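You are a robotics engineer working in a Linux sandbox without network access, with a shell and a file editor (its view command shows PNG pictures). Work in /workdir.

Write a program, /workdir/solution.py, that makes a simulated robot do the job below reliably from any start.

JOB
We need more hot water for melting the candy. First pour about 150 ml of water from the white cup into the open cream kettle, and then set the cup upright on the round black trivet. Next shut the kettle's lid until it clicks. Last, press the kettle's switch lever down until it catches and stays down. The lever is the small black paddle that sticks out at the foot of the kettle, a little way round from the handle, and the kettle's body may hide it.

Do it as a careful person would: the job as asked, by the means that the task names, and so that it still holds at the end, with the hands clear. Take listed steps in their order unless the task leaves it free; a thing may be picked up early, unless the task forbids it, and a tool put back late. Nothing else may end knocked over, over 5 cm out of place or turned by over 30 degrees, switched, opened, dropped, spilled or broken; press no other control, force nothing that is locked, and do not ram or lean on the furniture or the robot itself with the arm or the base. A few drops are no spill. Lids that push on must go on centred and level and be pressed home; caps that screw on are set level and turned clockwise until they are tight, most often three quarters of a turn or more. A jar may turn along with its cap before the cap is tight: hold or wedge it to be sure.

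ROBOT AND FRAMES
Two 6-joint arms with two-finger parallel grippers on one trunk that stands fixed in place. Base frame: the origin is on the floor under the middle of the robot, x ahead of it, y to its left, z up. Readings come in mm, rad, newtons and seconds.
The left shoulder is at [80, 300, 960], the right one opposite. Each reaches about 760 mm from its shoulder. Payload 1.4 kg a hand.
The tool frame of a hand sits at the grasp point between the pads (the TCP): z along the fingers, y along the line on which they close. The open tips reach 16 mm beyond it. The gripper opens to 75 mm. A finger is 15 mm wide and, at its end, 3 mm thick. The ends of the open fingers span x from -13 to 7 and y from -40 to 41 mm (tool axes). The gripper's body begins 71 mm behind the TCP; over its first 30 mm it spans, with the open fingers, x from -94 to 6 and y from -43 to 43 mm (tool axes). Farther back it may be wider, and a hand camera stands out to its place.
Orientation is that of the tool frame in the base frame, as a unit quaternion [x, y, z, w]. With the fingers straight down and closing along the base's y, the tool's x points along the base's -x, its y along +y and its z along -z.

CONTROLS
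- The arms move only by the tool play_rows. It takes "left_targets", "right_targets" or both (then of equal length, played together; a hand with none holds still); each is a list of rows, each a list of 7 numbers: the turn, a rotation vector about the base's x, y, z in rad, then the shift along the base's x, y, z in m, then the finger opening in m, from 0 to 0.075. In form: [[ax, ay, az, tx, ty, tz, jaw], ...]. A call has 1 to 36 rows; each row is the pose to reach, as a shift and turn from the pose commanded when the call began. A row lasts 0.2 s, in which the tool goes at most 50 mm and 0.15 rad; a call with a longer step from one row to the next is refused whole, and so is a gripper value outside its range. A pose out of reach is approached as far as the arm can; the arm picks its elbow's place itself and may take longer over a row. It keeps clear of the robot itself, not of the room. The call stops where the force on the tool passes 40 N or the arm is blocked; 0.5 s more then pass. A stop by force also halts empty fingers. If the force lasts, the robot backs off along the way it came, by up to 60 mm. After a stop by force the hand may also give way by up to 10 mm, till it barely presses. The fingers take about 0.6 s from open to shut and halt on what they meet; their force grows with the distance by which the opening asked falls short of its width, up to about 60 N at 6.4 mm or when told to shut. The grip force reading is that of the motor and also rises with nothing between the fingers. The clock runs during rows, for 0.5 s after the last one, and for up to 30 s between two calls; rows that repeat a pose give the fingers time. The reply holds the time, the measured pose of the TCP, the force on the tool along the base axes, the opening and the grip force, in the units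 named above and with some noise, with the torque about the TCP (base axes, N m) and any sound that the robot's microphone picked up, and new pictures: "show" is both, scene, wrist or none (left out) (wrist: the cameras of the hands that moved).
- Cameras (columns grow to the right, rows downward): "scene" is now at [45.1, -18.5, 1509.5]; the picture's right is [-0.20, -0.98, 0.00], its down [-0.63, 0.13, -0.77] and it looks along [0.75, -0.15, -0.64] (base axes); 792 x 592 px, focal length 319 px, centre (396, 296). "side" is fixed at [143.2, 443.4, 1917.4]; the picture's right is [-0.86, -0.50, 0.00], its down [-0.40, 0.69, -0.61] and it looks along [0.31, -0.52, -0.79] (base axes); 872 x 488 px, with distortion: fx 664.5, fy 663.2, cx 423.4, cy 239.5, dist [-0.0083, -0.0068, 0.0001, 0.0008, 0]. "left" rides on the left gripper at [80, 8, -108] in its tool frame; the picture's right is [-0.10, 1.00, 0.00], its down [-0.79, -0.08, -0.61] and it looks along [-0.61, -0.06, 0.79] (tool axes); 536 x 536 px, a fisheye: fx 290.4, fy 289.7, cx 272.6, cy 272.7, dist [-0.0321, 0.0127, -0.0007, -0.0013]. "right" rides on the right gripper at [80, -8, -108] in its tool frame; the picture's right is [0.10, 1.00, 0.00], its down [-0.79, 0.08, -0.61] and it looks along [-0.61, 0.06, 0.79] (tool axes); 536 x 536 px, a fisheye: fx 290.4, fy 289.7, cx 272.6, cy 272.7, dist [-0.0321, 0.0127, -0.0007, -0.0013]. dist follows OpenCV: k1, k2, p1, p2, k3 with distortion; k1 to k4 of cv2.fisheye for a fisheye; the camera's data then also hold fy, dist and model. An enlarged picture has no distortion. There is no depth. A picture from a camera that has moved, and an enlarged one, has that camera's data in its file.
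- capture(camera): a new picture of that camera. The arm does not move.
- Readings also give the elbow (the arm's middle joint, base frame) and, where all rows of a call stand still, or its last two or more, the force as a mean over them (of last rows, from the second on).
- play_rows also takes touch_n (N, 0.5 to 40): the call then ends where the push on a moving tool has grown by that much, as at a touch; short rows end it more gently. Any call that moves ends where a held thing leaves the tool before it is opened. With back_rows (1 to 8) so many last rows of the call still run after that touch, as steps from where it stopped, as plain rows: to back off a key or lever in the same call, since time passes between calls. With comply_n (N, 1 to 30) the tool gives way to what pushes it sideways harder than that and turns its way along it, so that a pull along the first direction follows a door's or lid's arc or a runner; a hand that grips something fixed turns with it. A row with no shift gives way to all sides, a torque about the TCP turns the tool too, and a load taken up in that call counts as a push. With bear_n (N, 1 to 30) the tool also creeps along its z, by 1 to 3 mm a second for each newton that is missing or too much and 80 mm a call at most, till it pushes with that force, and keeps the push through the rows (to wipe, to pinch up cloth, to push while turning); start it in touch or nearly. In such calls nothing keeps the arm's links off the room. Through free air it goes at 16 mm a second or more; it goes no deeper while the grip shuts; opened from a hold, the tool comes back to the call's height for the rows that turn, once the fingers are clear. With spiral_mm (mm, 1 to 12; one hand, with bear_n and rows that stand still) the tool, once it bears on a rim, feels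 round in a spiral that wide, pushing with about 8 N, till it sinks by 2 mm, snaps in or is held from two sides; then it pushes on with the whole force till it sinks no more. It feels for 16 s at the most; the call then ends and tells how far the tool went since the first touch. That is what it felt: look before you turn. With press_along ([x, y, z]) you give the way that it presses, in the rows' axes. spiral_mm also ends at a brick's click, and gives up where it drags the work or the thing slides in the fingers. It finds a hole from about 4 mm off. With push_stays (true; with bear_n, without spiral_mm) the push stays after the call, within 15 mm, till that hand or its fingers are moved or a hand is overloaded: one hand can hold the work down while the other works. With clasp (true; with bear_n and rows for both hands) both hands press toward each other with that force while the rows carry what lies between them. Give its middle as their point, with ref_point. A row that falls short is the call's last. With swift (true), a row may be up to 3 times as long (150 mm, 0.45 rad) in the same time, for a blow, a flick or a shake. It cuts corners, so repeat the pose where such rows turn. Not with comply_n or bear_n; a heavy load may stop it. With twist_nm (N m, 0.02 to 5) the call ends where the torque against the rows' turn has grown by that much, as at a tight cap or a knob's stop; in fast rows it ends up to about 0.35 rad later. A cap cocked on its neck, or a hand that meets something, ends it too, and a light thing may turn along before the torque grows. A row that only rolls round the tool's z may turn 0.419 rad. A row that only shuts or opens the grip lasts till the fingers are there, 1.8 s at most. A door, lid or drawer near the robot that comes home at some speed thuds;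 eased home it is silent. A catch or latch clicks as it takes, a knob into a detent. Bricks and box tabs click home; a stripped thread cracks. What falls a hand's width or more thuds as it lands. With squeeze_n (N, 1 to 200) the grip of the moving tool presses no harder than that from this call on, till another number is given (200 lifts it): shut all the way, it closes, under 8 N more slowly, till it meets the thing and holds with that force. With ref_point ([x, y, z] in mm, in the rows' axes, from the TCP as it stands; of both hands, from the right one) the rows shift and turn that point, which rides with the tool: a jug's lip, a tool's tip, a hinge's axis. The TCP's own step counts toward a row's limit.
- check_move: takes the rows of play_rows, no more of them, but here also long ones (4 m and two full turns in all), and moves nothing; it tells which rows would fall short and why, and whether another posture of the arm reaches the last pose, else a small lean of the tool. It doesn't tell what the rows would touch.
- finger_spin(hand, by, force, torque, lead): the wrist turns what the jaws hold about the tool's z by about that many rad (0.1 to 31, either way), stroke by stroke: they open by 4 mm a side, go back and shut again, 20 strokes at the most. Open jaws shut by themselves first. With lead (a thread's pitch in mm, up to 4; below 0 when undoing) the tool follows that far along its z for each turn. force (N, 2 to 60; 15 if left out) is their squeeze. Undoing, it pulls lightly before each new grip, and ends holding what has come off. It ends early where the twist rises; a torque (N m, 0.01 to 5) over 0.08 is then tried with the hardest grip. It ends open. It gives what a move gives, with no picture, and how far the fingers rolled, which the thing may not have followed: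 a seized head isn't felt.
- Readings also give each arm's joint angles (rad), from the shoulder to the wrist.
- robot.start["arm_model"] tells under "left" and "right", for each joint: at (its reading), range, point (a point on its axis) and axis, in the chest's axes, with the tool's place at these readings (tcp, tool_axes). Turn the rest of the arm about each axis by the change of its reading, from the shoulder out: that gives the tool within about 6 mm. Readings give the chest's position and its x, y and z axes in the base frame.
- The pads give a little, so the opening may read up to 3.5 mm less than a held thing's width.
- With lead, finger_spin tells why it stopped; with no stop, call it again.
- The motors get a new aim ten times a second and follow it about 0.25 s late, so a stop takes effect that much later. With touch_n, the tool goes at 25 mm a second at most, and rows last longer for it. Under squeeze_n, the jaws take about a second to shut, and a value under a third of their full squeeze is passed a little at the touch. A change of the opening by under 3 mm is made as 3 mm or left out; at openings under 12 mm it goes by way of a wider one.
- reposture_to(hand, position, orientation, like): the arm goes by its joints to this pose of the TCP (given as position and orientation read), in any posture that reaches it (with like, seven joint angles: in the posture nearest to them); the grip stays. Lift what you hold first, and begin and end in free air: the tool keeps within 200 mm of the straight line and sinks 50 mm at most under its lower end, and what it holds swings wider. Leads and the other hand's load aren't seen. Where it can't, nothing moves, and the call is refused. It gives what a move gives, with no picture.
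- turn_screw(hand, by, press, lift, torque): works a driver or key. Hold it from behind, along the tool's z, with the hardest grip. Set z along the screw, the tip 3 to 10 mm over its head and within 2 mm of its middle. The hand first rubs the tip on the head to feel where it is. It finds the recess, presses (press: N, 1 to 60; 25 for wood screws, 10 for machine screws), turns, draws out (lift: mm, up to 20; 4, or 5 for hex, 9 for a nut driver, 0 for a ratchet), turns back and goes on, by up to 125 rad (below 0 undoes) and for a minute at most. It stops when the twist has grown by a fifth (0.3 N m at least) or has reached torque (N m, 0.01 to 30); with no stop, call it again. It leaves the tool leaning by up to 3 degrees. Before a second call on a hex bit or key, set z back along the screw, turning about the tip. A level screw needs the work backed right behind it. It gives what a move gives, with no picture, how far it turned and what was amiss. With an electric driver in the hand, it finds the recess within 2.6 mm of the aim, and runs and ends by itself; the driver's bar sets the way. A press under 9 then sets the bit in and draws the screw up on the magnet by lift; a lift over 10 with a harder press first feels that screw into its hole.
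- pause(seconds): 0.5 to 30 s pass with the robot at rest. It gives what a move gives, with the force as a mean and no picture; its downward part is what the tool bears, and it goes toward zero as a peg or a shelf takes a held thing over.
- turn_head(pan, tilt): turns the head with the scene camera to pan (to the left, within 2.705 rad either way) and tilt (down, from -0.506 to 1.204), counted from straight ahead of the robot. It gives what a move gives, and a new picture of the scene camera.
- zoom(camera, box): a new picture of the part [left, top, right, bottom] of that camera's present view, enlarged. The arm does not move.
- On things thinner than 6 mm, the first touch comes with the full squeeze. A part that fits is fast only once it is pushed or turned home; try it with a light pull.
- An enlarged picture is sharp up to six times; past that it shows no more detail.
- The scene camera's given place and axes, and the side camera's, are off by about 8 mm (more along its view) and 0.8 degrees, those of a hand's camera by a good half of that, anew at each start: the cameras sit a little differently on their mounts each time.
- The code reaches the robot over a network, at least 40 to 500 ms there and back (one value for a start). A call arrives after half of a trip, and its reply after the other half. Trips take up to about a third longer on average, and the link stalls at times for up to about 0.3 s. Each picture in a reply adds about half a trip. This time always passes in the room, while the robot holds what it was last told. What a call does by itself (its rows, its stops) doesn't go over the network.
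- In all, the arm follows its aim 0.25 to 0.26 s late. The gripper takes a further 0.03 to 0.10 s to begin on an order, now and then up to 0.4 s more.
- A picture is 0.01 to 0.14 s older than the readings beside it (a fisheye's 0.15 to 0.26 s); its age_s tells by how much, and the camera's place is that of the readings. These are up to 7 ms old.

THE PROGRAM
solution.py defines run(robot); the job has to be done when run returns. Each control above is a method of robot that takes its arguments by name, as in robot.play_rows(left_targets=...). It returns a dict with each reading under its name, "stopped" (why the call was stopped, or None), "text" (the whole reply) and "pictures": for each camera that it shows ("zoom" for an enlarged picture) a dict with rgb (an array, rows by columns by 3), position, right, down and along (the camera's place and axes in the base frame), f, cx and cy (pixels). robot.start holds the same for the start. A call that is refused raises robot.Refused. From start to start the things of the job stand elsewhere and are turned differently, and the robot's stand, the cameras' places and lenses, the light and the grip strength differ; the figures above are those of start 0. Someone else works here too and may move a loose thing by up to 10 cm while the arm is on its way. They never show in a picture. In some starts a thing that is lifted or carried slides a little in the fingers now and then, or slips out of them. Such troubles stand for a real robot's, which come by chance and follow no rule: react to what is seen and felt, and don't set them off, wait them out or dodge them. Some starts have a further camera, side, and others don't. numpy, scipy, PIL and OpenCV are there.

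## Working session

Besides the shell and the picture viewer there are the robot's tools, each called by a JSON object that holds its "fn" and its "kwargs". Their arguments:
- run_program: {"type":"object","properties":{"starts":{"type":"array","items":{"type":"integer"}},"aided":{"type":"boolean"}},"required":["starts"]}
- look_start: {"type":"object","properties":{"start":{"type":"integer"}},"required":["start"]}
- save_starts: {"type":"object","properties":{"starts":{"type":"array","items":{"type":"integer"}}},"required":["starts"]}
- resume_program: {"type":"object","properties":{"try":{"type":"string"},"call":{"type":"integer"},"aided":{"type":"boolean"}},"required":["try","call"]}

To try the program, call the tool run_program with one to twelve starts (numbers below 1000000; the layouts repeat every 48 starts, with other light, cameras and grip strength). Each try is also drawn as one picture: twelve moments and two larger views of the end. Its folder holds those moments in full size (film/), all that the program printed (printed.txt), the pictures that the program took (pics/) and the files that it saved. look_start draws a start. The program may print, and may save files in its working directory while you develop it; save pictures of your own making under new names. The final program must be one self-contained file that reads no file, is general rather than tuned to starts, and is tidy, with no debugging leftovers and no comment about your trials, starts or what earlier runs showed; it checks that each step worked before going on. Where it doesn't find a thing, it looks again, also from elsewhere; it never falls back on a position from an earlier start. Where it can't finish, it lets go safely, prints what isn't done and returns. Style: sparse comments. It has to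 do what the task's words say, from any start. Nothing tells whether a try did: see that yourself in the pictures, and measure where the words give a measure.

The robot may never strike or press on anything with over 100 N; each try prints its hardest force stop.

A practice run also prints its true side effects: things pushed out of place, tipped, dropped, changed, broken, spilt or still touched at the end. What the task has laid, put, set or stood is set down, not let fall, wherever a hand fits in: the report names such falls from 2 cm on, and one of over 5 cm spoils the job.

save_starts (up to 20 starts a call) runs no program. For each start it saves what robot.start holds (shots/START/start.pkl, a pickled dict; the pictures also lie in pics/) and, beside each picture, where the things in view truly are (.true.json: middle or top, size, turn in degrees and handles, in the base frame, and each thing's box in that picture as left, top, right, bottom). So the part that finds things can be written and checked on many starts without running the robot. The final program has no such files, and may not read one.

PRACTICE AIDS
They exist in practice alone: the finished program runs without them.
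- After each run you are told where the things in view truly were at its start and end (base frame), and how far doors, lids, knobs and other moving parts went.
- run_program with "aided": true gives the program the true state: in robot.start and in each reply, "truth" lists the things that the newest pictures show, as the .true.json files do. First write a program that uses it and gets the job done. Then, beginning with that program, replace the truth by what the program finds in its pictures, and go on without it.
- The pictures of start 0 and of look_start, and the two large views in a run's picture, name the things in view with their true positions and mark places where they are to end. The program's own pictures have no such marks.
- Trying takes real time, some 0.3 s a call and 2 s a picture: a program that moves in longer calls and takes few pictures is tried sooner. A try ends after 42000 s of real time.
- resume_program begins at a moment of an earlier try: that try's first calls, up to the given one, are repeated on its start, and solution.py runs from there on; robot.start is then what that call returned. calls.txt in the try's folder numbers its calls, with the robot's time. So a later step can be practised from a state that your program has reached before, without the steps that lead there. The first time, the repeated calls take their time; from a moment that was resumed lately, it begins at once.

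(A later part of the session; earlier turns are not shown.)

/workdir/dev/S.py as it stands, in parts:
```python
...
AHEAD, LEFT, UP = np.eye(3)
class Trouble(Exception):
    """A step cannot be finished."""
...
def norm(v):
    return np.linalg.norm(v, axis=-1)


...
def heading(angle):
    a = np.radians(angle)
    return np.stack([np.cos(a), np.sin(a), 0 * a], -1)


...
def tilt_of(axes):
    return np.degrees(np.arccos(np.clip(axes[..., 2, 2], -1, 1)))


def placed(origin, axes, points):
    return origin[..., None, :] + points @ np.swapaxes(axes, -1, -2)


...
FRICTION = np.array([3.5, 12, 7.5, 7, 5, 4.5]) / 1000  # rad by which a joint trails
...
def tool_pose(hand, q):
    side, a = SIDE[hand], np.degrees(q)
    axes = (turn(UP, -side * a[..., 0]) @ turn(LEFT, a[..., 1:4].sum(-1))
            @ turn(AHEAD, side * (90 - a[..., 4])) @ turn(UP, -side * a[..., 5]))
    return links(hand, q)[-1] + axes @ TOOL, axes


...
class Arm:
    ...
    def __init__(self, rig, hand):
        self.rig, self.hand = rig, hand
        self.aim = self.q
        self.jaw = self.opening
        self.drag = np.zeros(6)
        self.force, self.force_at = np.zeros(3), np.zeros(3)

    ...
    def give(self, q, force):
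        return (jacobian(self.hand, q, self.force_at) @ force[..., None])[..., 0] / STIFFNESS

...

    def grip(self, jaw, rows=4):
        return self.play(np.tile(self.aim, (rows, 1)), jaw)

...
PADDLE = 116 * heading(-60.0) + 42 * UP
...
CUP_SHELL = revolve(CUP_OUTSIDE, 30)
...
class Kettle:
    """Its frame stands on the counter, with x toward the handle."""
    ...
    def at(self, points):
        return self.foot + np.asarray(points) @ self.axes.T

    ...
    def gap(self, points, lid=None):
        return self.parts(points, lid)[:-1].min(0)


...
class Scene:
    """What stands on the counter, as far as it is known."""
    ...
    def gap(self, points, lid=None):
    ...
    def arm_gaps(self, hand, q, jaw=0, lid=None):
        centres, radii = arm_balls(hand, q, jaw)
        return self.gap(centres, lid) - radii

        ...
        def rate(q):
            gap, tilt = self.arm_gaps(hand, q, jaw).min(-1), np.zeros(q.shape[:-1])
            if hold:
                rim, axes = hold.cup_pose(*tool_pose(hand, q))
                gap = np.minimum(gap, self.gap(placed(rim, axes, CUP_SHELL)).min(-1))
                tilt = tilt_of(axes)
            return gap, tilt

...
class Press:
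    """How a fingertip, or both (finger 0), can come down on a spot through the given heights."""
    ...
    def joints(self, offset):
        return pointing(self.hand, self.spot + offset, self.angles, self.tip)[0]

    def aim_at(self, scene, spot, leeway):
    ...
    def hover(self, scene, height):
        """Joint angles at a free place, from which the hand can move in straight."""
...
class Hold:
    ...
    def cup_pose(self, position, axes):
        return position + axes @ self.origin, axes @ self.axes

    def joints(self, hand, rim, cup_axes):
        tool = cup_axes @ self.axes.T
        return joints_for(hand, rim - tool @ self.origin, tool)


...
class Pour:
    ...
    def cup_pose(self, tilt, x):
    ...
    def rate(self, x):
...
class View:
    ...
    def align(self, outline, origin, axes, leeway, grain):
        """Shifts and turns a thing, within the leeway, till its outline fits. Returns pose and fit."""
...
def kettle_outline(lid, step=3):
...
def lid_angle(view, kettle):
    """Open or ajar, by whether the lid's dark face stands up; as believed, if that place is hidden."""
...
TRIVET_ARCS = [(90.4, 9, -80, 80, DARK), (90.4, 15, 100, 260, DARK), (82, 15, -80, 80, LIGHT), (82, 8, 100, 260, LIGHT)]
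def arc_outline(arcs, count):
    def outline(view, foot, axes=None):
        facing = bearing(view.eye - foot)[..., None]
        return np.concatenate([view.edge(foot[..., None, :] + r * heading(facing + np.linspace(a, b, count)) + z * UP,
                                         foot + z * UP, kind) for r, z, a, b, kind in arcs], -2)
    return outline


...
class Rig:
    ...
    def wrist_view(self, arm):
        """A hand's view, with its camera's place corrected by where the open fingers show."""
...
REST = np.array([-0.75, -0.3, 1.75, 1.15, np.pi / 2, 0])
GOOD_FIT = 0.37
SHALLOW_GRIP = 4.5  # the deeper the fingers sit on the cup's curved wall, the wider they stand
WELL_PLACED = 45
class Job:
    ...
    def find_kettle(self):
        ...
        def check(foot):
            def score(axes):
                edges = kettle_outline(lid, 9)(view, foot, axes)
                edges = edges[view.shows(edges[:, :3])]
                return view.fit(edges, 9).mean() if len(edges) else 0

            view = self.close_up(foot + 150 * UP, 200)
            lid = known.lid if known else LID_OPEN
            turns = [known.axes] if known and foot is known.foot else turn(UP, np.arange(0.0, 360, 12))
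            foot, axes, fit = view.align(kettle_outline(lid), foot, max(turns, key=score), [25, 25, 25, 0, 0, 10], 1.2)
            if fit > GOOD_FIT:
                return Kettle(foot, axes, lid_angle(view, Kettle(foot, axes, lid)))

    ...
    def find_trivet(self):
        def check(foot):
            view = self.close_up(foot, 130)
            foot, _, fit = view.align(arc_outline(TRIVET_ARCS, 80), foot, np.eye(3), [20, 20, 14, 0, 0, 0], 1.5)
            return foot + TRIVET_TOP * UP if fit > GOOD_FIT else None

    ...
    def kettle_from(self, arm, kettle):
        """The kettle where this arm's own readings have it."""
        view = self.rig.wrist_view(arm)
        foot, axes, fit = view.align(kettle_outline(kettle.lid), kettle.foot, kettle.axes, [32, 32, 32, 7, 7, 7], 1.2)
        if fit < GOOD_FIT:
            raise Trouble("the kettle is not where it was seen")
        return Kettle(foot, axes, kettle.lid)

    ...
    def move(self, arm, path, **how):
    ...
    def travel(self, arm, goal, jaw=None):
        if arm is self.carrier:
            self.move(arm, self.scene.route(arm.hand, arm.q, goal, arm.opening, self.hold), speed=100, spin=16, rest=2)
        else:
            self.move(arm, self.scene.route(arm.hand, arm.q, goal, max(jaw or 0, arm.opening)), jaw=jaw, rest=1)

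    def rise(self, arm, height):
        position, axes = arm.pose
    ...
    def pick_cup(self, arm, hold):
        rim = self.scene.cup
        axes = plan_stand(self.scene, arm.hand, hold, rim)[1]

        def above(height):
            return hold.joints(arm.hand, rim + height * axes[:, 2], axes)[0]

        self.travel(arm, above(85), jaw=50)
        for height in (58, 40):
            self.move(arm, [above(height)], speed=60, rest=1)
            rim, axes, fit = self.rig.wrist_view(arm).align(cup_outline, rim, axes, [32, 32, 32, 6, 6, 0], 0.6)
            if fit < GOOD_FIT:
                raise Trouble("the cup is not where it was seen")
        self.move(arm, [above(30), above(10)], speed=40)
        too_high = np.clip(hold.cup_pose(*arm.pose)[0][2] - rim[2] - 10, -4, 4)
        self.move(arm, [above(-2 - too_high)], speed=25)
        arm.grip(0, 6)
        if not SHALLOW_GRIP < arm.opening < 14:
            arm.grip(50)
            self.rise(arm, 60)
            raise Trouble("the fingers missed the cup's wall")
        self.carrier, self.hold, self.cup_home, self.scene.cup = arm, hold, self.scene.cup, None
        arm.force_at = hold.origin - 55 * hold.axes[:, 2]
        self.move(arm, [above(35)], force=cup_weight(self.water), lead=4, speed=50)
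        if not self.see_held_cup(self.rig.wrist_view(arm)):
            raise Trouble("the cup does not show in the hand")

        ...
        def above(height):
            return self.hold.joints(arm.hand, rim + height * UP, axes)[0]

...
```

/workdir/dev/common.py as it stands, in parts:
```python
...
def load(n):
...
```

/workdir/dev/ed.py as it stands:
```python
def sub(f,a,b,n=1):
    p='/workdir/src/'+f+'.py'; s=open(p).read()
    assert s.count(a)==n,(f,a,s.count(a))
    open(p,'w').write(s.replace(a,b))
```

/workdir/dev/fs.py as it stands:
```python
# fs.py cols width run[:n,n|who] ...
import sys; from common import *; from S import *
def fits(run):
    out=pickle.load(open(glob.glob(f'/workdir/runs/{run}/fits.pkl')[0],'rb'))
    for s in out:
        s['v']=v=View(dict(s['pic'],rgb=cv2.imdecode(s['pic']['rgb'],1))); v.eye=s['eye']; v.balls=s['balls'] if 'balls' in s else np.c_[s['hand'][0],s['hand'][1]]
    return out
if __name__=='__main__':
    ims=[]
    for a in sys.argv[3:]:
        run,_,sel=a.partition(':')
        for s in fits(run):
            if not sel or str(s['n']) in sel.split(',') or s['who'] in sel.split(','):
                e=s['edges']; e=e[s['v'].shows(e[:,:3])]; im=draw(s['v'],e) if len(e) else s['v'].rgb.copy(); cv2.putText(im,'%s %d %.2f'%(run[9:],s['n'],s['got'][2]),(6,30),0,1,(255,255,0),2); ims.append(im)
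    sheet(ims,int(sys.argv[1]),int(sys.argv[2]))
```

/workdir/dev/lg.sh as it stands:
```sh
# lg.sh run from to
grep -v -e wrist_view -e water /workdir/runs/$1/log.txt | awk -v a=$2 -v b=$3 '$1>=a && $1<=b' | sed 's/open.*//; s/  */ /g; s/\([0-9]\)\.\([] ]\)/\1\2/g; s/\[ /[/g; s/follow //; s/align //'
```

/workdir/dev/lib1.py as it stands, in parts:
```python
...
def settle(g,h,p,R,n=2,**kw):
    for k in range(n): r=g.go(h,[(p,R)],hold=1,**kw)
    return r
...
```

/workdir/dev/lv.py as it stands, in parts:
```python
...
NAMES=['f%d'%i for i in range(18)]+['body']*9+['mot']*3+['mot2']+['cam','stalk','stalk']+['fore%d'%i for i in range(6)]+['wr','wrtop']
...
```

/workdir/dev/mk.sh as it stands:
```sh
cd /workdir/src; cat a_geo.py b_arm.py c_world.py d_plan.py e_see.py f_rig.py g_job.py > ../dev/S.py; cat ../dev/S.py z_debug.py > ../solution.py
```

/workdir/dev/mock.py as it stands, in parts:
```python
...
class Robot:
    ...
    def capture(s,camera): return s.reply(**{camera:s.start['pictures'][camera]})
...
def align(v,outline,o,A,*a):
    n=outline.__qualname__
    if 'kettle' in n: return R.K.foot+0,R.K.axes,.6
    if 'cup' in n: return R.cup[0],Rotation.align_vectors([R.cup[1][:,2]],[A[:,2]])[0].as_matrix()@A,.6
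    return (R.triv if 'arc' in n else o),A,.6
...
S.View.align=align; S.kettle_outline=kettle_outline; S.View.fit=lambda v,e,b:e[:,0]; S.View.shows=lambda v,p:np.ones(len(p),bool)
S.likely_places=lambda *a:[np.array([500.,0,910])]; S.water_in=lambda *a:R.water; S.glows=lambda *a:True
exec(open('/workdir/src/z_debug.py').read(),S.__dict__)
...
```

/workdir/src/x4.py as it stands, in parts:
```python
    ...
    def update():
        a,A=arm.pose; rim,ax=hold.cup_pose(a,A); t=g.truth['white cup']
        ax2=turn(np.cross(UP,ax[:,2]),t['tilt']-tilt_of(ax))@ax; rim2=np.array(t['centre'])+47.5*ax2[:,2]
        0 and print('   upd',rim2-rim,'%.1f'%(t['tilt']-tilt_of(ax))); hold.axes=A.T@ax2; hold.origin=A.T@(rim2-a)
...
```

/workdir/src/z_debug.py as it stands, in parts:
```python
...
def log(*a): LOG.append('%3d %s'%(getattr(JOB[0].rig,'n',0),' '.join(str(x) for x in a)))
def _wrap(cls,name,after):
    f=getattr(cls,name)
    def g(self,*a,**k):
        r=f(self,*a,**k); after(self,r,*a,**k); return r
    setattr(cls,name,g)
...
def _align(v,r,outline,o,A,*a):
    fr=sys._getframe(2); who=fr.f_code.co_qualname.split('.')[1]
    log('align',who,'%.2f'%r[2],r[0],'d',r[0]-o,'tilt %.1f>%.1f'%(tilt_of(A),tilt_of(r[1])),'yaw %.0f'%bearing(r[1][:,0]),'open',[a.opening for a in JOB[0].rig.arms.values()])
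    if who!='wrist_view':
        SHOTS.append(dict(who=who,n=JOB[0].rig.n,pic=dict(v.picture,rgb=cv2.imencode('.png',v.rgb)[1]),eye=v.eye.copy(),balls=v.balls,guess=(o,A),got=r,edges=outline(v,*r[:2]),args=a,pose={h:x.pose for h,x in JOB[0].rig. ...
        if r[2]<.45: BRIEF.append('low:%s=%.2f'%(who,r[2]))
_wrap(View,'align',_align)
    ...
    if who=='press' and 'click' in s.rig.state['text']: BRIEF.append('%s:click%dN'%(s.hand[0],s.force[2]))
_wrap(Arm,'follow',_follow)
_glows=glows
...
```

```bash
cd /workdir/dev && python3 - <<'E'
from ed import sub
sub('e_see','''        """Shifts and turns a thing, within the leeway, till its outline fits. Returns pose and fit."""
        leeway, used, fit = np.array(leeway) + 1e-6, np.zeros(6), 0
''','''        """Shifts and turns a thing till its outline fits. Returns the pose and the share of edges met."""
        leeway, used, fit = np.array(leeway) + 1e-6, np.zeros(6), 0
''')
sub('e_see','edges[:, 5:], blur).mean(-1)\n\n        for coarse','edges[:, 5:], blur)\n\n        for coarse')
sub('e_see','.sum(-1) - rate(x),','.sum(-1) - rate(x).mean(-1),')
sub('e_see','fit, used = rate(best[None])[0], used + best','fit, used = (rate(best[None]) > 0.2).mean(), used + best')
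E
sh mk.sh; cat > t6.py <<'E'
from fs import *
from multiprocessing import Pool
def job(run):
    rng=np.random.default_rng(1); out=[]; cnt={}
    for i,s in enumerate(fits(run)):
        who=s['who']; v=s['v']
        if 'cup' in who: continue
        cnt[who]=cnt.get(who,0)+1
        if cnt[who]>4: continue
        o=arc_outline(TRIVET_ARCS,80) if 'triv' in who else kettle_outline((3. if cnt[who]<3 else 0.) if v.fisheye else lid_angle(v,Kettle(*s['got'][:2])))
        r0=v.align(o,*s['guess'],*s['args']); out.append((run,s['n'],who,0,r0[2]))
        d=heading(rng.uniform(0,360))*rng.uniform(45,100)
        r=v.align(o,r0[0]+d,s['guess'][1],*s['args']); out.append((run,s['n'],who,norm(r[0]-r0[0]),r[2]))
    return out
if __name__=='__main__':
    with Pool(2) as p: R=sum(p.map(job,('023_start13','020_start0','020_start1','020_start27','023_start10','023_start15','020_start8','019_start2')),[])
    for who in sorted({r[2] for r in R}):
        print(who,'true',[('%.2f'%r[4],r[0][2:],r[1]) for r in sorted(R,key=lambda r:r[4]) if r[2]==who and r[3]==0][:5])
        print('  false',[('%.2f'%r[4],int(r[3])) for r in sorted(R,key=lambda r:-r[4]) if r[2]==who and r[3]>12][:6])
E
time OMP_NUM_THREADS=1 python3 t6.py
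```

```text
find_kettle true [('0.71', '3_start10', 23), ('0.78', '9_start2', 39), ('0.79', '9_start2', 20), ('0.80', '0_start0', 47), ('0.80', '0_start0', 25)]
  false [('0.32', 69), ('0.24', 76), ('0.24', 105), ('0.23', 85), ('0.23', 22), ('0.23', 82)]
find_trivet true [('0.00', '0_start27', 34), ('0.33', '0_start27', 36), ('0.33', '0_start0', 8), ('0.42', '0_start0', 7), ('0.45', '0_start27', 37)]
  false [('0.44', 68), ('0.42', 41), ('0.41', 51), ('0.39', 71), ('0.37', 50), ('0.34', 77)]
kettle_from true [('0.78', '0_start0', 70), ('0.78', '9_start2', 62), ('0.78', '0_start0', 68), ('0.81', '0_start1', 69), ('0.82', '0_start8', 66)]
  false [('0.90', 22), ('0.83', 18), ('0.74', 38), ('0.74', 23), ('0.68', 23), ('0.66', 22)]
real	2m53.837s
user	5m12.411s
sys	0m13.075s
```

```bash
cd /workdir/dev && python3 - <<'E'
from ed import sub
sub('g_job','GOOD_FIT = 0.37\n','FAIR_FIT, GOOD_FIT = 0.6, 0.75\n')
sub('g_job','''            if fit > GOOD_FIT:
                return Kettle(''','''            if fit > FAIR_FIT:
                return Kettle(''')
sub('g_job','TRIVET_TOP * UP if fit > GOOD_FIT else None','TRIVET_TOP * UP if fit > FAIR_FIT else None')
sub('g_job','''        if fit < GOOD_FIT:
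            raise Trouble("the kettle''','''        if fit < FAIR_FIT:
            raise Trouble("the kettle''')
sub('g_job','''        for height in (58, 40):
            self.move(arm, [above(height)], speed=60, rest=1)
            rim, axes, fit = self.rig.wrist_view(arm).align(cup_outline, rim, axes, [32, 32, 32, 6, 6, 0], 0.6)
            if fit < GOOD_FIT:
                raise Trouble("the cup is not where it was seen")
''','''        for height, doubt in ((58, 50), (40, 12)):
            self.move(arm, [above(height)], speed=60, rest=1)
            seen, axes, fit = self.rig.wrist_view(arm).align(cup_outline, rim, axes, [32, 32, 32, 6, 6, 0], 0.6)
            if fit < GOOD_FIT or norm(seen - rim) > doubt:
                raise Trouble("the cup is not where it was seen")
            rim = seen
''')
sub('g_job','''max(jaw or 0, arm.opening)), jaw=jaw, rest=1)
''','''max(jaw or 0, arm.opening)), jaw=jaw, rest=1)
        arm.settle()
''')
sub('b_arm','''        self.aim = self.q
        self.jaw = self.opening
''','''        self.aim, self.jaw, self.adrift = self.q, self.opening, False
''')
sub('b_arm','''                self.aim = self.q
                return False''','''                self.aim, self.adrift = self.q, True
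                return False''')
sub('b_arm','''    def grip(self, jaw, rows=4):''','''    def settle(self):
        """A stop leaves the commanded pose unknown; in free air it follows from the readings."""
        if self.adrift:
            self.aim, self.adrift = self.q + FRICTION * self.drag - self.give(self.q, self.force), False

    def grip(self, jaw, rows=4):''')
sub('z_debug','''_wrap(Arm,'follow',_follow)''','''    if 'truth' in s.rig.robot.start and (who=='pour' or (who=='travel' and sys._getframe(4).f_code.co_name=='pour')): _truth(who)
def _truth(who):
    j=JOB[0]; a=j.carrier; T={t['name']:t for t in j.rig.robot.capture(camera='scene')['truth']}; w=j.rig.robot.capture(camera=a.hand); j.rig.n+=2
    T.update({t['name']:t for t in w['truth']}); rim,A=j.hold.cup_pose(*a.pose); k=j.scene.kettle; p=w['pictures'][a.hand]
    e=(np.array(T['white cup']['centre'])-T['kettle']['centre']-[11,-30,-114])-(rim-47.5*A[:,2]-k.foot)
    log('TRUTH',who,e,'tilt %.1f true'%tilt_of(A),T['white cup'].get('tilt'),'gap %d'%k.gap(placed(rim,A,CUP_SHELL)).min())
    TRUTHS.append(dict(who=who,T=T,pic=dict(p,rgb=cv2.imencode('.png',p['rgb'])[1]),cup=(rim,A),kettle=(k.foot,k.axes),pose=a.pose,hand=a.hand,shift=j.rig.shifts[a.hand],opening=a.opening))
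    pickle.dump(TRUTHS,open('truths.pkl','wb'))
TRUTHS=[]
_wrap(Job,'measure_water',lambda s,r,*a,**k:'truth' in s.rig.robot.start and _truth('show'))
_wrap(Arm,'follow',_follow)''')
sub('z_debug',"if r[2]<.45:","if r[2]<(.8 if 'cup' in who else .68):")
E
sed -i 's/R.K.axes,.6/R.K.axes,.9/; s/@A,.6$/@A,.9/; s/,A,.6$/,A,.9/' mock.py; sed -i 's/^S.likely_places=/S.lid_angle=lambda *a:R.K.lid; S.likely_places=/' mock.py; sh mk.sh; time (python3 mock.py 0 13 27 & python3 mock.py 10 8 1; wait); grep -h -e "pour" -e "travel" /tmp/mock/log.txt | head -12
```

```text
10 [611 200] Done. l30 l l gap45 cup21 off12 left35 t115
0 [561  50] Done. r35 l l gap49 cup15 off15 left34 t106
8 [611   0] Done. r35 r l gap46 cup15 off14 left34 t112
13 [611 100] Done. r30 l l gap41 cup12 off25 left34 t111
1 [561 150] Done. r35 l l gap10 cup15 off27 left35 t106
27 [661  50] Done. r25 l l gap32 cup13 off31 left34 t112
  2   follow left travel [ 253.  480. 1073.] err [-0.  0.  0.] F [0. 0. 0.] [ 0.  0. -0.] o 75.0
  4   follow right travel [ 253. -480. 1073.] err [-0.  0.  0.] F [0. 0. 0.] [ 1. -0. -0.] o 75.0
 10 pour plan left 35.0 71 [ 130. -119.   24.   37.  -46.  -58.  -21.  -27.   -7.  -24.   31.   88.   60.   53.]
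 10 pour plan left 30.0 65 [ 122. -111.   29.   35.  -45.  -38.  -20.  -22.  -13.  -25.   60.   81.   51.   26.]
 10 pour plan left 25.0 50 [ 141. -104.    4.   31.  -57.  -10.  -13.  -18.  -15.  -12.   98.   84.   54.   50.]
 10 pour plan right 35.0 168 [175. -87.  -1.  17.   9. -60. -16. -28.  -7.  -6.  44.  72.  37.  56.]
 10 pour plan right 30.0 68 [175. -84.  -6.  16. -48. -30. -14. -25.   5. -15. 102.  83.  50.  56.]
 10 pour plan right 25.0 52 [169. -84.  -2.  32. -41. -18.  -4. -25.   6.  -9. 102.  82.  51.  32.]
 11   follow right travel [ 484.  -58. 1087.] err [0. 0. 0.] F [0. 0. 0.] [ 1. -0. -0.] o 50.0
 21   follow right travel [ 701. -128. 1199.] err [-0.  1. -1.] F [ 0.  0. -5.] [ 1. -0. -0.] o 8.0
 23 pour plan right 25.0 54 [173. -80.  -7.  26. -37. -19.  -8. -22.   8.  -9. 101.  84.  49.  36.]
 24   follow right travel [ 661.  -33. 1249.] err [-0. -1. -1.] F [ 0.  0. -5.] [ 1. -0. -0.] o 8.0
real	1m22.162s
user	2m23.654s
sys	0m4.209s
```

{"fn": "run_program", "kwargs": {"starts": [27,13,1,10], "aided": true}}

```text
start 27: the program ran to its end; ended at 306 s after 114 calls; force stops 0; side effects: none; picture: runs/024_start27/film.png
truly, at the start (base frame, mm): white cup middle [462.0, -26.0, 958.0], turned 175.0 degrees; kettle middle [650.0, 80.0, 1024.0], turned 110.0 degrees; trivet middle [614.0, -344.0, 919.0], turned 175.0 degrees; kettle lid middle [642.0, 100.0, 1182.0], turned to 82.0 degrees (shut 0.0, open 82.0); kettle switch middle [733.0, 135.0, 948.0], turned to 0.0 degrees (shut 0.0, open 14.0); oven temperature dial middle [415.0, 353.0, 816.0], turned to 0.0 degrees (shut 0.0, open 260.0); hob three zone key middle [522.0, 433.0, 916.0], slid to -0.0 (shut 0.0, open 2.0); hob two zone key middle [522.0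, 473.0, 916.0], slid to -0.0 (shut 0.0, open 2.0); hob one zone key middle [522.0, 513.0, 916.0], slid to -0.0 (shut 0.0, open 2.0); hob plus key middle [522.0, 573.0, 916.0], slid to -0.0 (shut 0.0, open 2.0); hob minus key middle [522.0, 613.0, 916.0], slid to -0.0 (shut 0.0, open 2.0); oven mode dial middle [415.0, 693.0, 816.0], turned to -0.0 degrees (shut 0.0, open 270.0); hob power key middle [522.0, 653.0, 916.0], slid to -0.0 (shut 0.0, open 2.0); kettle base middle [661.0, 50.0, 921.0], turned -71.0 degrees; oven door middle [444.0, 523.0, 530.0], turned to -0.0 degrees (shut 0.0, open 88.0)
truly, at the end (base frame, mm): white cup middle [620.0, -345.0, 976.0], turned 117.0 degrees; kettle middle [648.0, 78.0, 1024.0], turned 111.0 degrees; trivet middle [614.0, -344.0, 919.0], turned 175.0 degrees; kettle lid middle [658.0, 51.0, 1125.0], turned to -0.0 degrees (shut 0.0, open 82.0); kettle switch middle [729.0, 134.0, 939.0], turned to 14.0 degrees (shut 0.0, open 14.0); hob two zone key middle [522.0, 473.0, 916.0], slid to -0.0 (shut 0.0, open 2.0); hob one zone key middle [522.0, 513.0, 916.0], slid to -0.0 (shut 0.0, open 2.0); hob three zone key middle [522.0, 433.0, 916.0], slid to -0.0 (shut 0.0, open 2.0); hob four zone key middle [522.0, 393.0, 916.0], slid to -0.0 (shut 0.0, open 2.0); hob plus key middle [522.0, 573.0, 916.0], slid to -0.0 (shut 0.0, open 2.0); oven temperature dial middle [415.0, 353.0, 816.0], turned to 0.0 degrees (shut 0.0, open 260.0); hob minus key middle [522.0, 613.0, 916.0], slid to -0.0 (shut 0.0, open 2.0); hob power key middle [522.0, 653.0, 916.0], slid to -0.0 (shut 0.0, open 2.0); oven mode dial middle [415.0, 693.0, 816.0], turned to -0.0 degrees (shut 0.0, open 270.0)
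truly, parts that move: kettle lid turns from 0 (shut) to 82 (open) degrees: 82 at the start, -0 to 82 on the way, -0 at the end; kettle switch turns from 0 (shut) to 14 (open) degrees: 0 at the start, 0 to 14 on the way, 14 at the end; oven temperature dial turns from 0 (shut) to 260 (open) degrees: 0 at the start, 0 to 0 on the way, 0 at the end; hob three zone key slides from 0 (shut) to 2 (open) mm: -0 at the start, -0 to -0 on the way, -0 at the end; hob two zone key slides from 0 (shut) to 2 (open) mm: -0 at the start, -0 to -0 on the way, -0 at the end; hob one zone key slides from 0 (shut) to 2 (open) mm: -0 at the start, -0 to -0 on the way, -0 at the end; hob plus key slides from 0 (shut) to 2 (open) mm: -0 at the start, -0 to -0 on the way, -0 at the end; hob minus key slides from 0 (shut) to 2 (open) mm: -0 at the start, -0 to -0 on the way, -0 at the end
Setback: the cup does not reach over the kettle in this hold
Poured about 159 ml.
Done.
r30 192ml o6.9 o6.9/203ml r25 192ml o7.8 o7.8/200ml o5.2/41ml l:click12N l:click10N lit t306

start 13: the program ran to its end; ended at 230 s after 86 calls; force stops 0; side effects: none; picture: runs/024_start13/film.png
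truly, at the start (base frame, mm): white cup middle [460.0, -90.0, 958.0], turned 180.0 degrees; kettle middle [600.0, 130.0, 1024.0], turned 110.0 degrees; trivet middle [481.0, -300.0, 919.0], turned 117.0 degrees; kettle lid middle [592.0, 150.0, 1182.0], turned to 82.0 degrees (shut 0.0, open 82.0); kettle switch middle [683.0, 185.0, 948.0], turned to 0.0 degrees (shut 0.0, open 14.0); oven temperature dial middle [365.0, 403.0, 816.0], turned to -0.0 degrees (shut 0.0, open 260.0); hob four zone key middle [472.0, 443.0, 916.0], slid to -0.0 (shut 0.0, open 2.0); hob three zone key middle [472.0, 483.0, 916.0], slid to -0.0 (shut 0.0, open 2.0); hob two zone key middle [472.0, 523.0, 916.0], slid to -0.0 (shut 0.0, open 2.0); hob one zone key middle [472.0, 563.0, 916.0], slid to -0.0 (shut 0.0, open 2.0); hob plus key middle [472.0, 623.0, 916.0], slid to -0.0 (shut 0.0, open 2.0); kettle base middle [611.0, 100.0, 921.0], turned -71.0 degrees; hob minus key middle [472.0, 663.0, 916.0], slid to -0.0 (shut 0.0, open 2.0); hob power key middle [472.0, 703.0, 916.0], slid to -0.0 (shut 0.0, open 2.0); oven mode dial middle [365.0, 743.0, 816.0], turned to -0.0 degrees (shut 0.0, open 270.0)
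truly, at the end (base frame, mm): white cup middle [490.0, -302.0, 976.0], turned 148.0 degrees; kettle middle [601.0, 129.0, 1024.0], turned 116.0 degrees; trivet middle [481.0, -300.0, 919.0], turned 117.0 degrees; kettle lid middle [613.0, 104.0, 1125.0], turned to -0.0 degrees (shut 0.0, open 82.0); kettle switch middle [676.0, 193.0, 939.0], turned to 14.0 degrees (shut 0.0, open 14.0); hob three zone key middle [472.0, 483.0, 916.0], slid to -0.0 (shut 0.0, open 2.0); hob four zone key middle [472.0, 443.0, 916.0], slid to -0.0 (shut 0.0, open 2.0); hob two zone key middle [472.0, 523.0, 916.0], slid to -0.0 (shut 0.0, open 2.0); hob one zone key middle [472.0, 563.0, 916.0], slid to -0.0 (shut 0.0, open 2.0); oven temperature dial middle [365.0, 403.0, 816.0], turned to -0.0 degrees (shut 0.0, open 260.0); hob plus key middle [472.0, 623.0, 916.0], slid to -0.0 (shut 0.0, open 2.0); hob minus key middle [472.0, 663.0, 916.0], slid to -0.0 (shut 0.0, open 2.0); hob power key middle [472.0, 703.0, 916.0], slid to -0.0 (shut 0.0, open 2.0); oven mode dial middle [365.0, 743.0, 816.0], turned to -0.0 degrees (shut 0.0, open 270.0)
truly, parts that move: kettle lid turns from 0 (shut) to 82 (open) degrees: 82 at the start, -0 to 82 on the way, -0 at the end; kettle switch turns from 0 (shut) to 14 (open) degrees: 0 at the start, 0 to 14 on the way, 14 at the end; oven temperature dial turns from 0 (shut) to 260 (open) degrees: -0 at the start, -0 to -0 on the way, -0 at the end; hob four zone key slides from 0 (shut) to 2 (open) mm: -0 at the start, -0 to -0 on the way, -0 at the end; hob three zone key slides from 0 (shut) to 2 (open) mm: -0 at the start, -0 to -0 on the way, -0 at the end; hob two zone key slides from 0 (shut) to 2 (open) mm: -0 at the start, -0 to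 -0 on the way, -0 at the end; hob one zone key slides from 0 (shut) to 2 (open) mm: -0 at the start, -0 to -0 on the way, -0 at the end; hob plus key slides from 0 (shut) to 2 (open) mm: -0 at the start, -0 to -0 on the way, -0 at the end
Poured about 160 ml.
Done.
r30 193ml o8.7 o8.7/201ml o8.5/41ml l:click14N l:click10N lit t230

start 1: the program ran to its end; ended at 253 s after 84 calls; force stops 0; side effects: none; picture: runs/024_start1/film.png
truly, at the start (base frame, mm): white cup middle [540.0, -43.0, 958.0], turned 102.0 degrees; kettle middle [550.0, 180.0, 1024.0], turned 110.0 degrees; trivet middle [426.0, -246.0, 919.0], turned -91.0 degrees; kettle lid middle [542.0, 200.0, 1182.0], turned to 82.0 degrees (shut 0.0, open 82.0); kettle switch middle [633.0, 235.0, 948.0], turned to 0.0 degrees (shut 0.0, open 14.0); hob four zone key middle [422.0, 493.0, 916.0], slid to -0.0 (shut 0.0, open 2.0); oven temperature dial middle [315.0, 453.0, 816.0], turned to -0.0 degrees (shut 0.0, open 260.0); hob three zone key middle [422.0, 533.0, 916.0], slid to -0.0 (shut 0.0, open 2.0); hob two zone key middle [422.0, 573.0, 916.0], slid to -0.0 (shut 0.0, open 2.0); kettle base middle [561.0, 150.0, 921.0], turned -71.0 degrees; hob one zone key middle [422.0, 613.0, 916.0], slid to -0.0 (shut 0.0, open 2.0); hob plus key middle [422.0, 673.0, 916.0], slid to -0.0 (shut 0.0, open 2.0); hob minus key middle [422.0, 713.0, 916.0], slid to -0.0 (shut 0.0, open 2.0)
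truly, at the end (base frame, mm): white cup middle [433.0, -243.0, 976.0], turned 82.0 degrees; kettle middle [550.0, 180.0, 1024.0], turned 110.0 degrees; trivet middle [426.0, -246.0, 919.0], turned -91.0 degrees; kettle lid middle [559.0, 153.0, 1125.0], turned to -0.0 degrees (shut 0.0, open 82.0); kettle switch middle [632.0, 234.0, 939.0], turned to 14.0 degrees (shut 0.0, open 14.0); hob four zone key middle [422.0, 493.0, 916.0], slid to -0.0 (shut 0.0, open 2.0); hob three zone key middle [422.0, 533.0, 916.0], slid to -0.0 (shut 0.0, open 2.0); hob two zone key middle [422.0, 573.0, 916.0], slid to -0.0 (shut 0.0, open 2.0); oven temperature dial middle [315.0, 453.0, 816.0], turned to -0.0 degrees (shut 0.0, open 260.0); hob one zone key middle [422.0, 613.0, 916.0], slid to -0.0 (shut 0.0, open 2.0); hob minus key middle [422.0, 713.0, 916.0], slid to -0.0 (shut 0.0, open 2.0); oven mode dial middle [315.0, 793.0, 816.0], turned to -0.0 degrees (shut 0.0, open 270.0)
truly, parts that move: kettle lid turns from 0 (shut) to 82 (open) degrees: 82 at the start, -0 to 82 on the way, -0 at the end; kettle switch turns from 0 (shut) to 14 (open) degrees: 0 at the start, 0 to 14 on the way, 14 at the end; hob four zone key slides from 0 (shut) to 2 (open) mm: -0 at the start, -0 to -0 on the way, -0 at the end; oven temperature dial turns from 0 (shut) to 260 (open) degrees: -0 at the start, -0 to -0 on the way, -0 at the end; hob three zone key slides from 0 (shut) to 2 (open) mm: -0 at the start, -0 to -0 on the way, -0 at the end; hob two zone key slides from 0 (shut) to 2 (open) mm: -0 at the start, -0 to -0 on the way, -0 at the end; hob one zone key slides from 0 (shut) to 2 (open) mm: -0 at the start, -0 to -0 on the way, -0 at the end; hob plus key slides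 from 0 (shut) to 2 (open) mm: -0 at the start, -0 to -0 on the way, -0 at the end
Poured about 158 ml.
Done.
r35 195ml o8.8 o8.7/201ml o7.7/43ml l:click16N l:click6N lit t252

start 10: the program ran to its end; ended at 450 s after 143 calls; force stops 0; side effects: kettle base was pushed out of place; picture: runs/024_start10/film.png
truly, at the start (base frame, mm): white cup middle [423.0, 59.0, 958.0], turned 104.0 degrees; kettle middle [600.0, 230.0, 1024.0], turned 110.0 degrees; trivet middle [464.0, -171.0, 919.0], turned 17.0 degrees; kettle lid middle [592.0, 250.0, 1182.0], turned to 82.0 degrees (shut 0.0, open 82.0); kettle switch middle [683.0, 285.0, 948.0], turned to 0.0 degrees (shut 0.0, open 14.0); oven temperature dial middle [365.0, 503.0, 816.0], turned to -0.0 degrees (shut 0.0, open 260.0); hob four zone key middle [472.0, 543.0, 916.0], slid to -0.0 (shut 0.0, open 2.0); kettle base middle [611.0, 200.0, 921.0], turned -71.0 degrees; hob three zone key middle [472.0, 583.0, 916.0], slid to -0.0 (shut 0.0, open 2.0); hob two zone key middle [472.0, 623.0, 916.0], slid to -0.0 (shut 0.0, open 2.0); hob one zone key middle [472.0, 663.0, 916.0], slid to -0.0 (shut 0.0, open 2.0); kitchen unit cupboard door middle [427.0, 95.0, 515.0], turned to 0.0 degrees (shut 0.0, open 94.0)
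truly, at the end (base frame, mm): white cup middle [461.0, -174.0, 976.0], turned 74.0 degrees; kettle middle [644.0, 96.0, 1024.0], turned 98.0 degrees; trivet middle [464.0, -171.0, 919.0], turned 17.0 degrees; kettle lid middle [648.0, 68.0, 1125.0], turned to -0.0 degrees (shut 0.0, open 82.0); kettle switch middle [737.0, 134.0, 948.0], turned to 0.0 degrees (shut 0.0, open 14.0); hob four zone key middle [472.0, 543.0, 916.0], slid to -0.0 (shut 0.0, open 2.0); oven temperature dial middle [365.0, 503.0, 816.0], turned to -0.0 degrees (shut 0.0, open 260.0); hob three zone key middle [472.0, 583.0, 916.0], slid to -0.0 (shut 0.0, open 2.0); hob two zone key middle [472.0, 623.0, 916.0], slid to -0.0 (shut 0.0, open 2.0); hob one zone key middle [472.0, 663.0, 916.0], slid to -0.0 (shut 0.0, open 2.0); hob plus key middle [472.0, 723.0, 916.0], slid to -0.0 (shut 0.0, open 2.0)
truly, parts that move: kettle lid turns from 0 (shut) to 82 (open) degrees: 82 at the start, -0 to 82 on the way, -0 at the end; kettle switch turns from 0 (shut) to 14 (open) degrees: 0 at the start, 0 to 3.3 on the way, 0 at the end; oven temperature dial turns from 0 (shut) to 260 (open) degrees: -0 at the start, -0 to -0 on the way, -0 at the end; hob four zone key slides from 0 (shut) to 2 (open) mm: -0 at the start, -0 to -0 on the way, -0 at the end; hob three zone key slides from 0 (shut) to 2 (open) mm: -0 at the start, -0 to -0 on the way, -0 at the end; hob two zone key slides from 0 (shut) to 2 (open) mm: -0 at the start, -0 to -0 on the way, -0 at the end; hob one zone key slides from 0 (shut) to 2 (open) mm: -0 at the start, -0 to -0 on the way, -0 at the end; kitchen unit cupboard door turns from 0 (shut) to 94 (open) degrees: 0 at the start, 0 to 0 on the way, 0 at the end
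Poured about 162 ml.
Setback: the lever did not catch
Setback: the lever did not catch
Setback: the lever did not catch
Setback: the lever did not catch
Setback: the lever did not catch
Not done: switching the kettle on.
l30 189ml o9.1 o8.8/199ml o8.3/37ml low:see_held_cup=0.75 l:click16N err44@78 err73@80 UNLIT low:find_kettle=0.25 err27@93 low:kettle_from=0.60 err29@95 err18@99 UNLIT low:find_kettle=0.26 err22@108 err32@110 err29@114 UNLIT err16@116 err24@121 err33@123 err32@127 UNLIT err24@134 err37@136 err29@140 UNLIT t450
```

```bash
cd /workdir/dev && sh lg.sh 024_start10 70 100; for n in 27 13 1 10; do grep TRUTH ../runs/024_start$n/log.txt | sed 's/  */ /g'; done
```

```text
 70 !! None heard: click
 70 left press [629 188 1128] err [-1 1 -9] F [-2 0 16] [-5 0 10] o 21.3
 71 left press [630 188 1134] err [1 2 -2] F [0 0 1] [9 -3 5] o 21.3
 73 left shut_lid [566 209 1184] err [1 0 0] F [0 0 0] [6 -2 5] o 60.3
 74 left travel [252 480 1074] err [-1 -0 1] F [0 0 0] [2 0 1] o 60.3
 75 find_kettle 0.79 [612 194 908] d [1 1 -2] tilt 0.0>0.0 yaw 108 
 75 press plan left 64 [-60 13 44]
 75 press plan right 3216 [25 10 97]
 76 left travel [642 375 1052] err [1 2 1] F [0 0 0] [-6 -4 -2] o 74.9
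 77 kettle_from 0.81 [613 191 905] d [2 -2 -5] tilt 0.0>2.1 yaw 110 
 77 press plan left 71 [-61 12 44]
 78 left line_up [706 333 1025] err [-6 40 19] F [0 0 0] [-3 12 4] o 74.9
 79 kettle_from 0.79 [625 185 892] d [12 -6 -14] tilt 2.1>6.7 yaw 108 
 80 left switch_on [718 335 1026] err [-7 56 46] F [0 0 0] [-3 14 8] o 74.4
 81 left press [716 341 1012] err [-2 6 -13] F [0 0 3] [1 4 2] o 74.9
 82 left press [713 345 979] err [-5 10 -46] F [0 0 6] [12 9 1] o 74.9
 83 left press [719 343 1012] err [1 8 -14] F [0 0 1] [4 2 -2] o 74.9
 84 left switch_on [723 280 1009] err [-2 2 3] F [0 0 0] [-8 -1 -2] o 74.9
 86 left switch_on [632 372 1040] err [0 -1 -4] F [0 0 0] [5 2 1] o 74.9
 87 left travel [253 480 1074] err [-0 -0 1] F [0 0 0] [2 -0 1] o 74.9
 88 find_kettle 0.25 [604 171 909] d [-7 -22 -1] tilt 0.0>0.0 yaw 105 
 90 find_kettle 0.86 [620 130 912] d [-0 -2 2] tilt 0.0>0.0 yaw 97 
 90 press plan left 123 [-61 10 42]
 90 press plan right 2185 [23 10 81]
 91 left travel [657 296 1056] err [2 0 3] F [0 0 0] [-3 -1 -0] o 74.9
 92 kettle_from 0.80 [623 134 902] d [3 4 -10] tilt 0.0>1.8 yaw 98 
 92 press plan left 135 [-60 11 42]
 93 left line_up [741 237 1023] err [2 17 21] F [0 0 0] [-3 3 2] o 74.9
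 94 kettle_from 0.60 [632 92 913] d [9 -43 11] tilt 1.8>6.5 yaw 108 
 95 left switch_on [740 213 999] err [4 17 23] F [0 0 0] [0 3 3] o 74.9
 96 left press [736 216 985] err [-3 2 -14] F [0 0 3] [-4 0 1] o 74.9
 97 left press [731 217 953] err [-9 4 -46] F [0 0 6] [-8 0 -0] o 74.9
 98 left press [739 216 984] err [-1 3 -14] F [0 0 1] [-7 -2 -2] o 74.9
 99 left switch_on [737 212 995] err [1 16 -8] F [0 0 0] [-7 3 -4] o 74.9
 24 TRUTH show [ 3. 2. -4.] tilt 33.6 true 34 gap 43
 54 TRUTH show [ 3. 2. -6.] tilt 32.3 true 32 gap 48
 58 TRUTH travel [ 5. -2. -6.] tilt 33.5 true 34 gap 38
 61 TRUTH pour [3. 0. 2.] tilt 75.5 true 75 gap 25
 64 TRUTH pour [ 3. -0. -4.] tilt 33.8 true 34 gap 39
 68 TRUTH show [ 2. 2. -6.] tilt 40.2 true 40 gap 34
 24 TRUTH show [-0. -1. -3.] tilt 29.0 true 29 gap 33
 28 TRUTH travel [ 3. 2. -5.] tilt 33.9 true 34 gap 32
 31 TRUTH pour [ 2. 2. -25.] tilt 75.3 true 75 gap 22
 34 TRUTH pour [ 2. 6. -4.] tilt 33.0 true 33 gap 23
 38 TRUTH show [-1. -1. -3.] tilt 33.2 true 33 gap 47
 22 TRUTH show [-2. -2. -3.] tilt 34.7 true 35 gap 49
 26 TRUTH travel [-3. -4. -4.] tilt 33.2 true 33 gap 22
 29 TRUTH pour [-4. -2. 2.] tilt 75.3 true 75 gap 24
 32 TRUTH pour [ 1. 1. -2.] tilt 34.0 true 38 gap 24
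 36 TRUTH show [-1. -2. -3.] tilt 37.1 true 37 gap 46
 24 TRUTH show [-1. -1. -2.] tilt 34.0 true 35 gap 54
 28 TRUTH travel [ 1. -9. -1.] tilt 33.2 true 34 gap 31
 31 TRUTH pour [-2. 0. 5.] tilt 75.4 true 75 gap 25
 34 TRUTH pour [ 2. -6. -1.] tilt 34.3 true 35 gap 33
 38 TRUTH show [-1. -1. -3.] tilt 32.4 true 33 gap 44
```

```bash
cd /workdir/dev && cat > t7.py <<'E'
from lv import *; from fs import fits
F={s['n']:s for s in fits('024_start10')}
k=Kettle(*F[75]['got'][:2],0.); k=Kettle(np.array([611,193,910.]),k.axes,0.); sc=Scene(k)
p=Press(sc,'left',k.at(PADDLE),75.,-1,[32,5,-8],115); h0=p.hover(sc,70); print(p.angles,tool_pose('left',h0)[0])
k2=Kettle(*F[77]['got'][:2],0.); s2=Scene(k2); p.aim_at(s2,k2.at(PADDLE),[8,8,0]); h1=p.hover(s2,70); print(p.angles,tool_pose('left',h1)[0])
for q in np.vstack([np.linspace(h0,h1,6),np.linspace(h1,p.joints(32*UP),6)[1:]]):
    g=s2.arm_gaps('left',q,75.); print(tool_pose('left',q)[0],np.round(q,2),[(NAMES[i],int(g[i])) for i in np.argsort(g)[:3]])
T=pickle.load(open('../runs/024_start13/truths.pkl','rb'))
for t in T[1:4]: print({k:v for k,v in t['T']['white cup'].items()},t['T']['kettle']['centre'])
E
python3 t7.py; ls ../runs/024_start10/film; sed -n '76,80p' ../runs/024_start10/calls.txt
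```

```text
[-57.3  13.1  42.7] [ 661.5  374.7 1051.1]
[-59.8  13.   42.7] [ 642.5  374.1 1043.7]
[ 661.5  374.7 1051.1] [-0.4  0.9  0.6  0.9  0.3 -1.6] [('f17', 39), ('f15', 44), ('f7', 51)]
[ 657.7  374.7 1049.3] [-0.4  0.9  0.6  0.9  0.3 -1.6] [('f17', 40), ('f15', 45), ('f7', 49)]
[ 654.   374.6 1047.7] [-0.4  0.9  0.6  0.9  0.3 -1.6] [('f17', 42), ('f15', 47), ('f7', 49)]
[ 650.2  374.4 1046.2] [-0.4  0.9  0.6  0.9  0.3 -1.7] [('f17', 44), ('f7', 48), ('f15', 48)]
[ 646.4  374.3 1044.9] [-0.4  0.9  0.6  1.   0.3 -1.7] [('f17', 46), ('f7', 47), ('f15', 50)]
[ 642.5  374.1 1043.7] [-0.4  0.9  0.7  1.   0.3 -1.7] [('f7', 46), ('f3', 49), ('f17', 49)]
[ 657.9  360.3 1034.4] [-0.3  1.   0.6  0.9  0.3 -1.7] [('f17', 29), ('f15', 34), ('f7', 38)]
[ 672.7  345.4 1026. ] [-0.3  1.   0.6  0.8  0.3 -1.6] [('f17', 9), ('f15', 18), ('f13', 28)]
[ 686.8  329.4 1018.4] [-0.3  1.   0.6  0.7  0.3 -1.5] [('f17', -5), ('f15', 8), ('body', 18)]
[ 700.2  312.3 1011.6] [-0.2  1.   0.6  0.6  0.4 -1.4] [('f17', -3), ('body', 8), ('f15', 10)]
[ 712.5  294.1 1005.7] [-0.2  1.1  0.6  0.5  0.4 -1.3] [('body', 8), ('f17', 12), ('f15', 21)]
{'name': 'white cup', 'centre': [629.0, 55.0, 1207.0], 'size': [88.0, 86.0, 95.0], 'yaw': 173.0, 'tilt': 34, 'foot_top_z': [1138.0, 1276.0]} [600.0, 130.0, 1024.0]
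{'name': 'white cup', 'centre': [681.0, 91.0, 1162.0], 'size': [88.0, 86.0, 95.0], 'yaw': -117.0, 'tilt': 75, 'foot_top_z': [1093.0, 1230.0]} [600.0, 130.0, 1024.0]
{'name': 'white cup', 'centre': [627.0, 59.0, 1198.0], 'size': [88.0, 86.0, 95.0], 'yaw': 174.0, 'tilt': 33, 'foot_top_z': [1129.0, 1267.0]} [600.0, 130.0, 1024.0]
00_0s.png
01_19s.png
02_55s.png
03_73s.png
04_94s.png
05_111s.png
06_149s.png
07_199s.png
08_259s.png
09_304s.png
10_383s.png
11_450s.png
76 226.8 s play_rows
77 227.2 s capture
78 234.6 s play_rows
79 235.0 s capture
80 243.5 s play_rows
```

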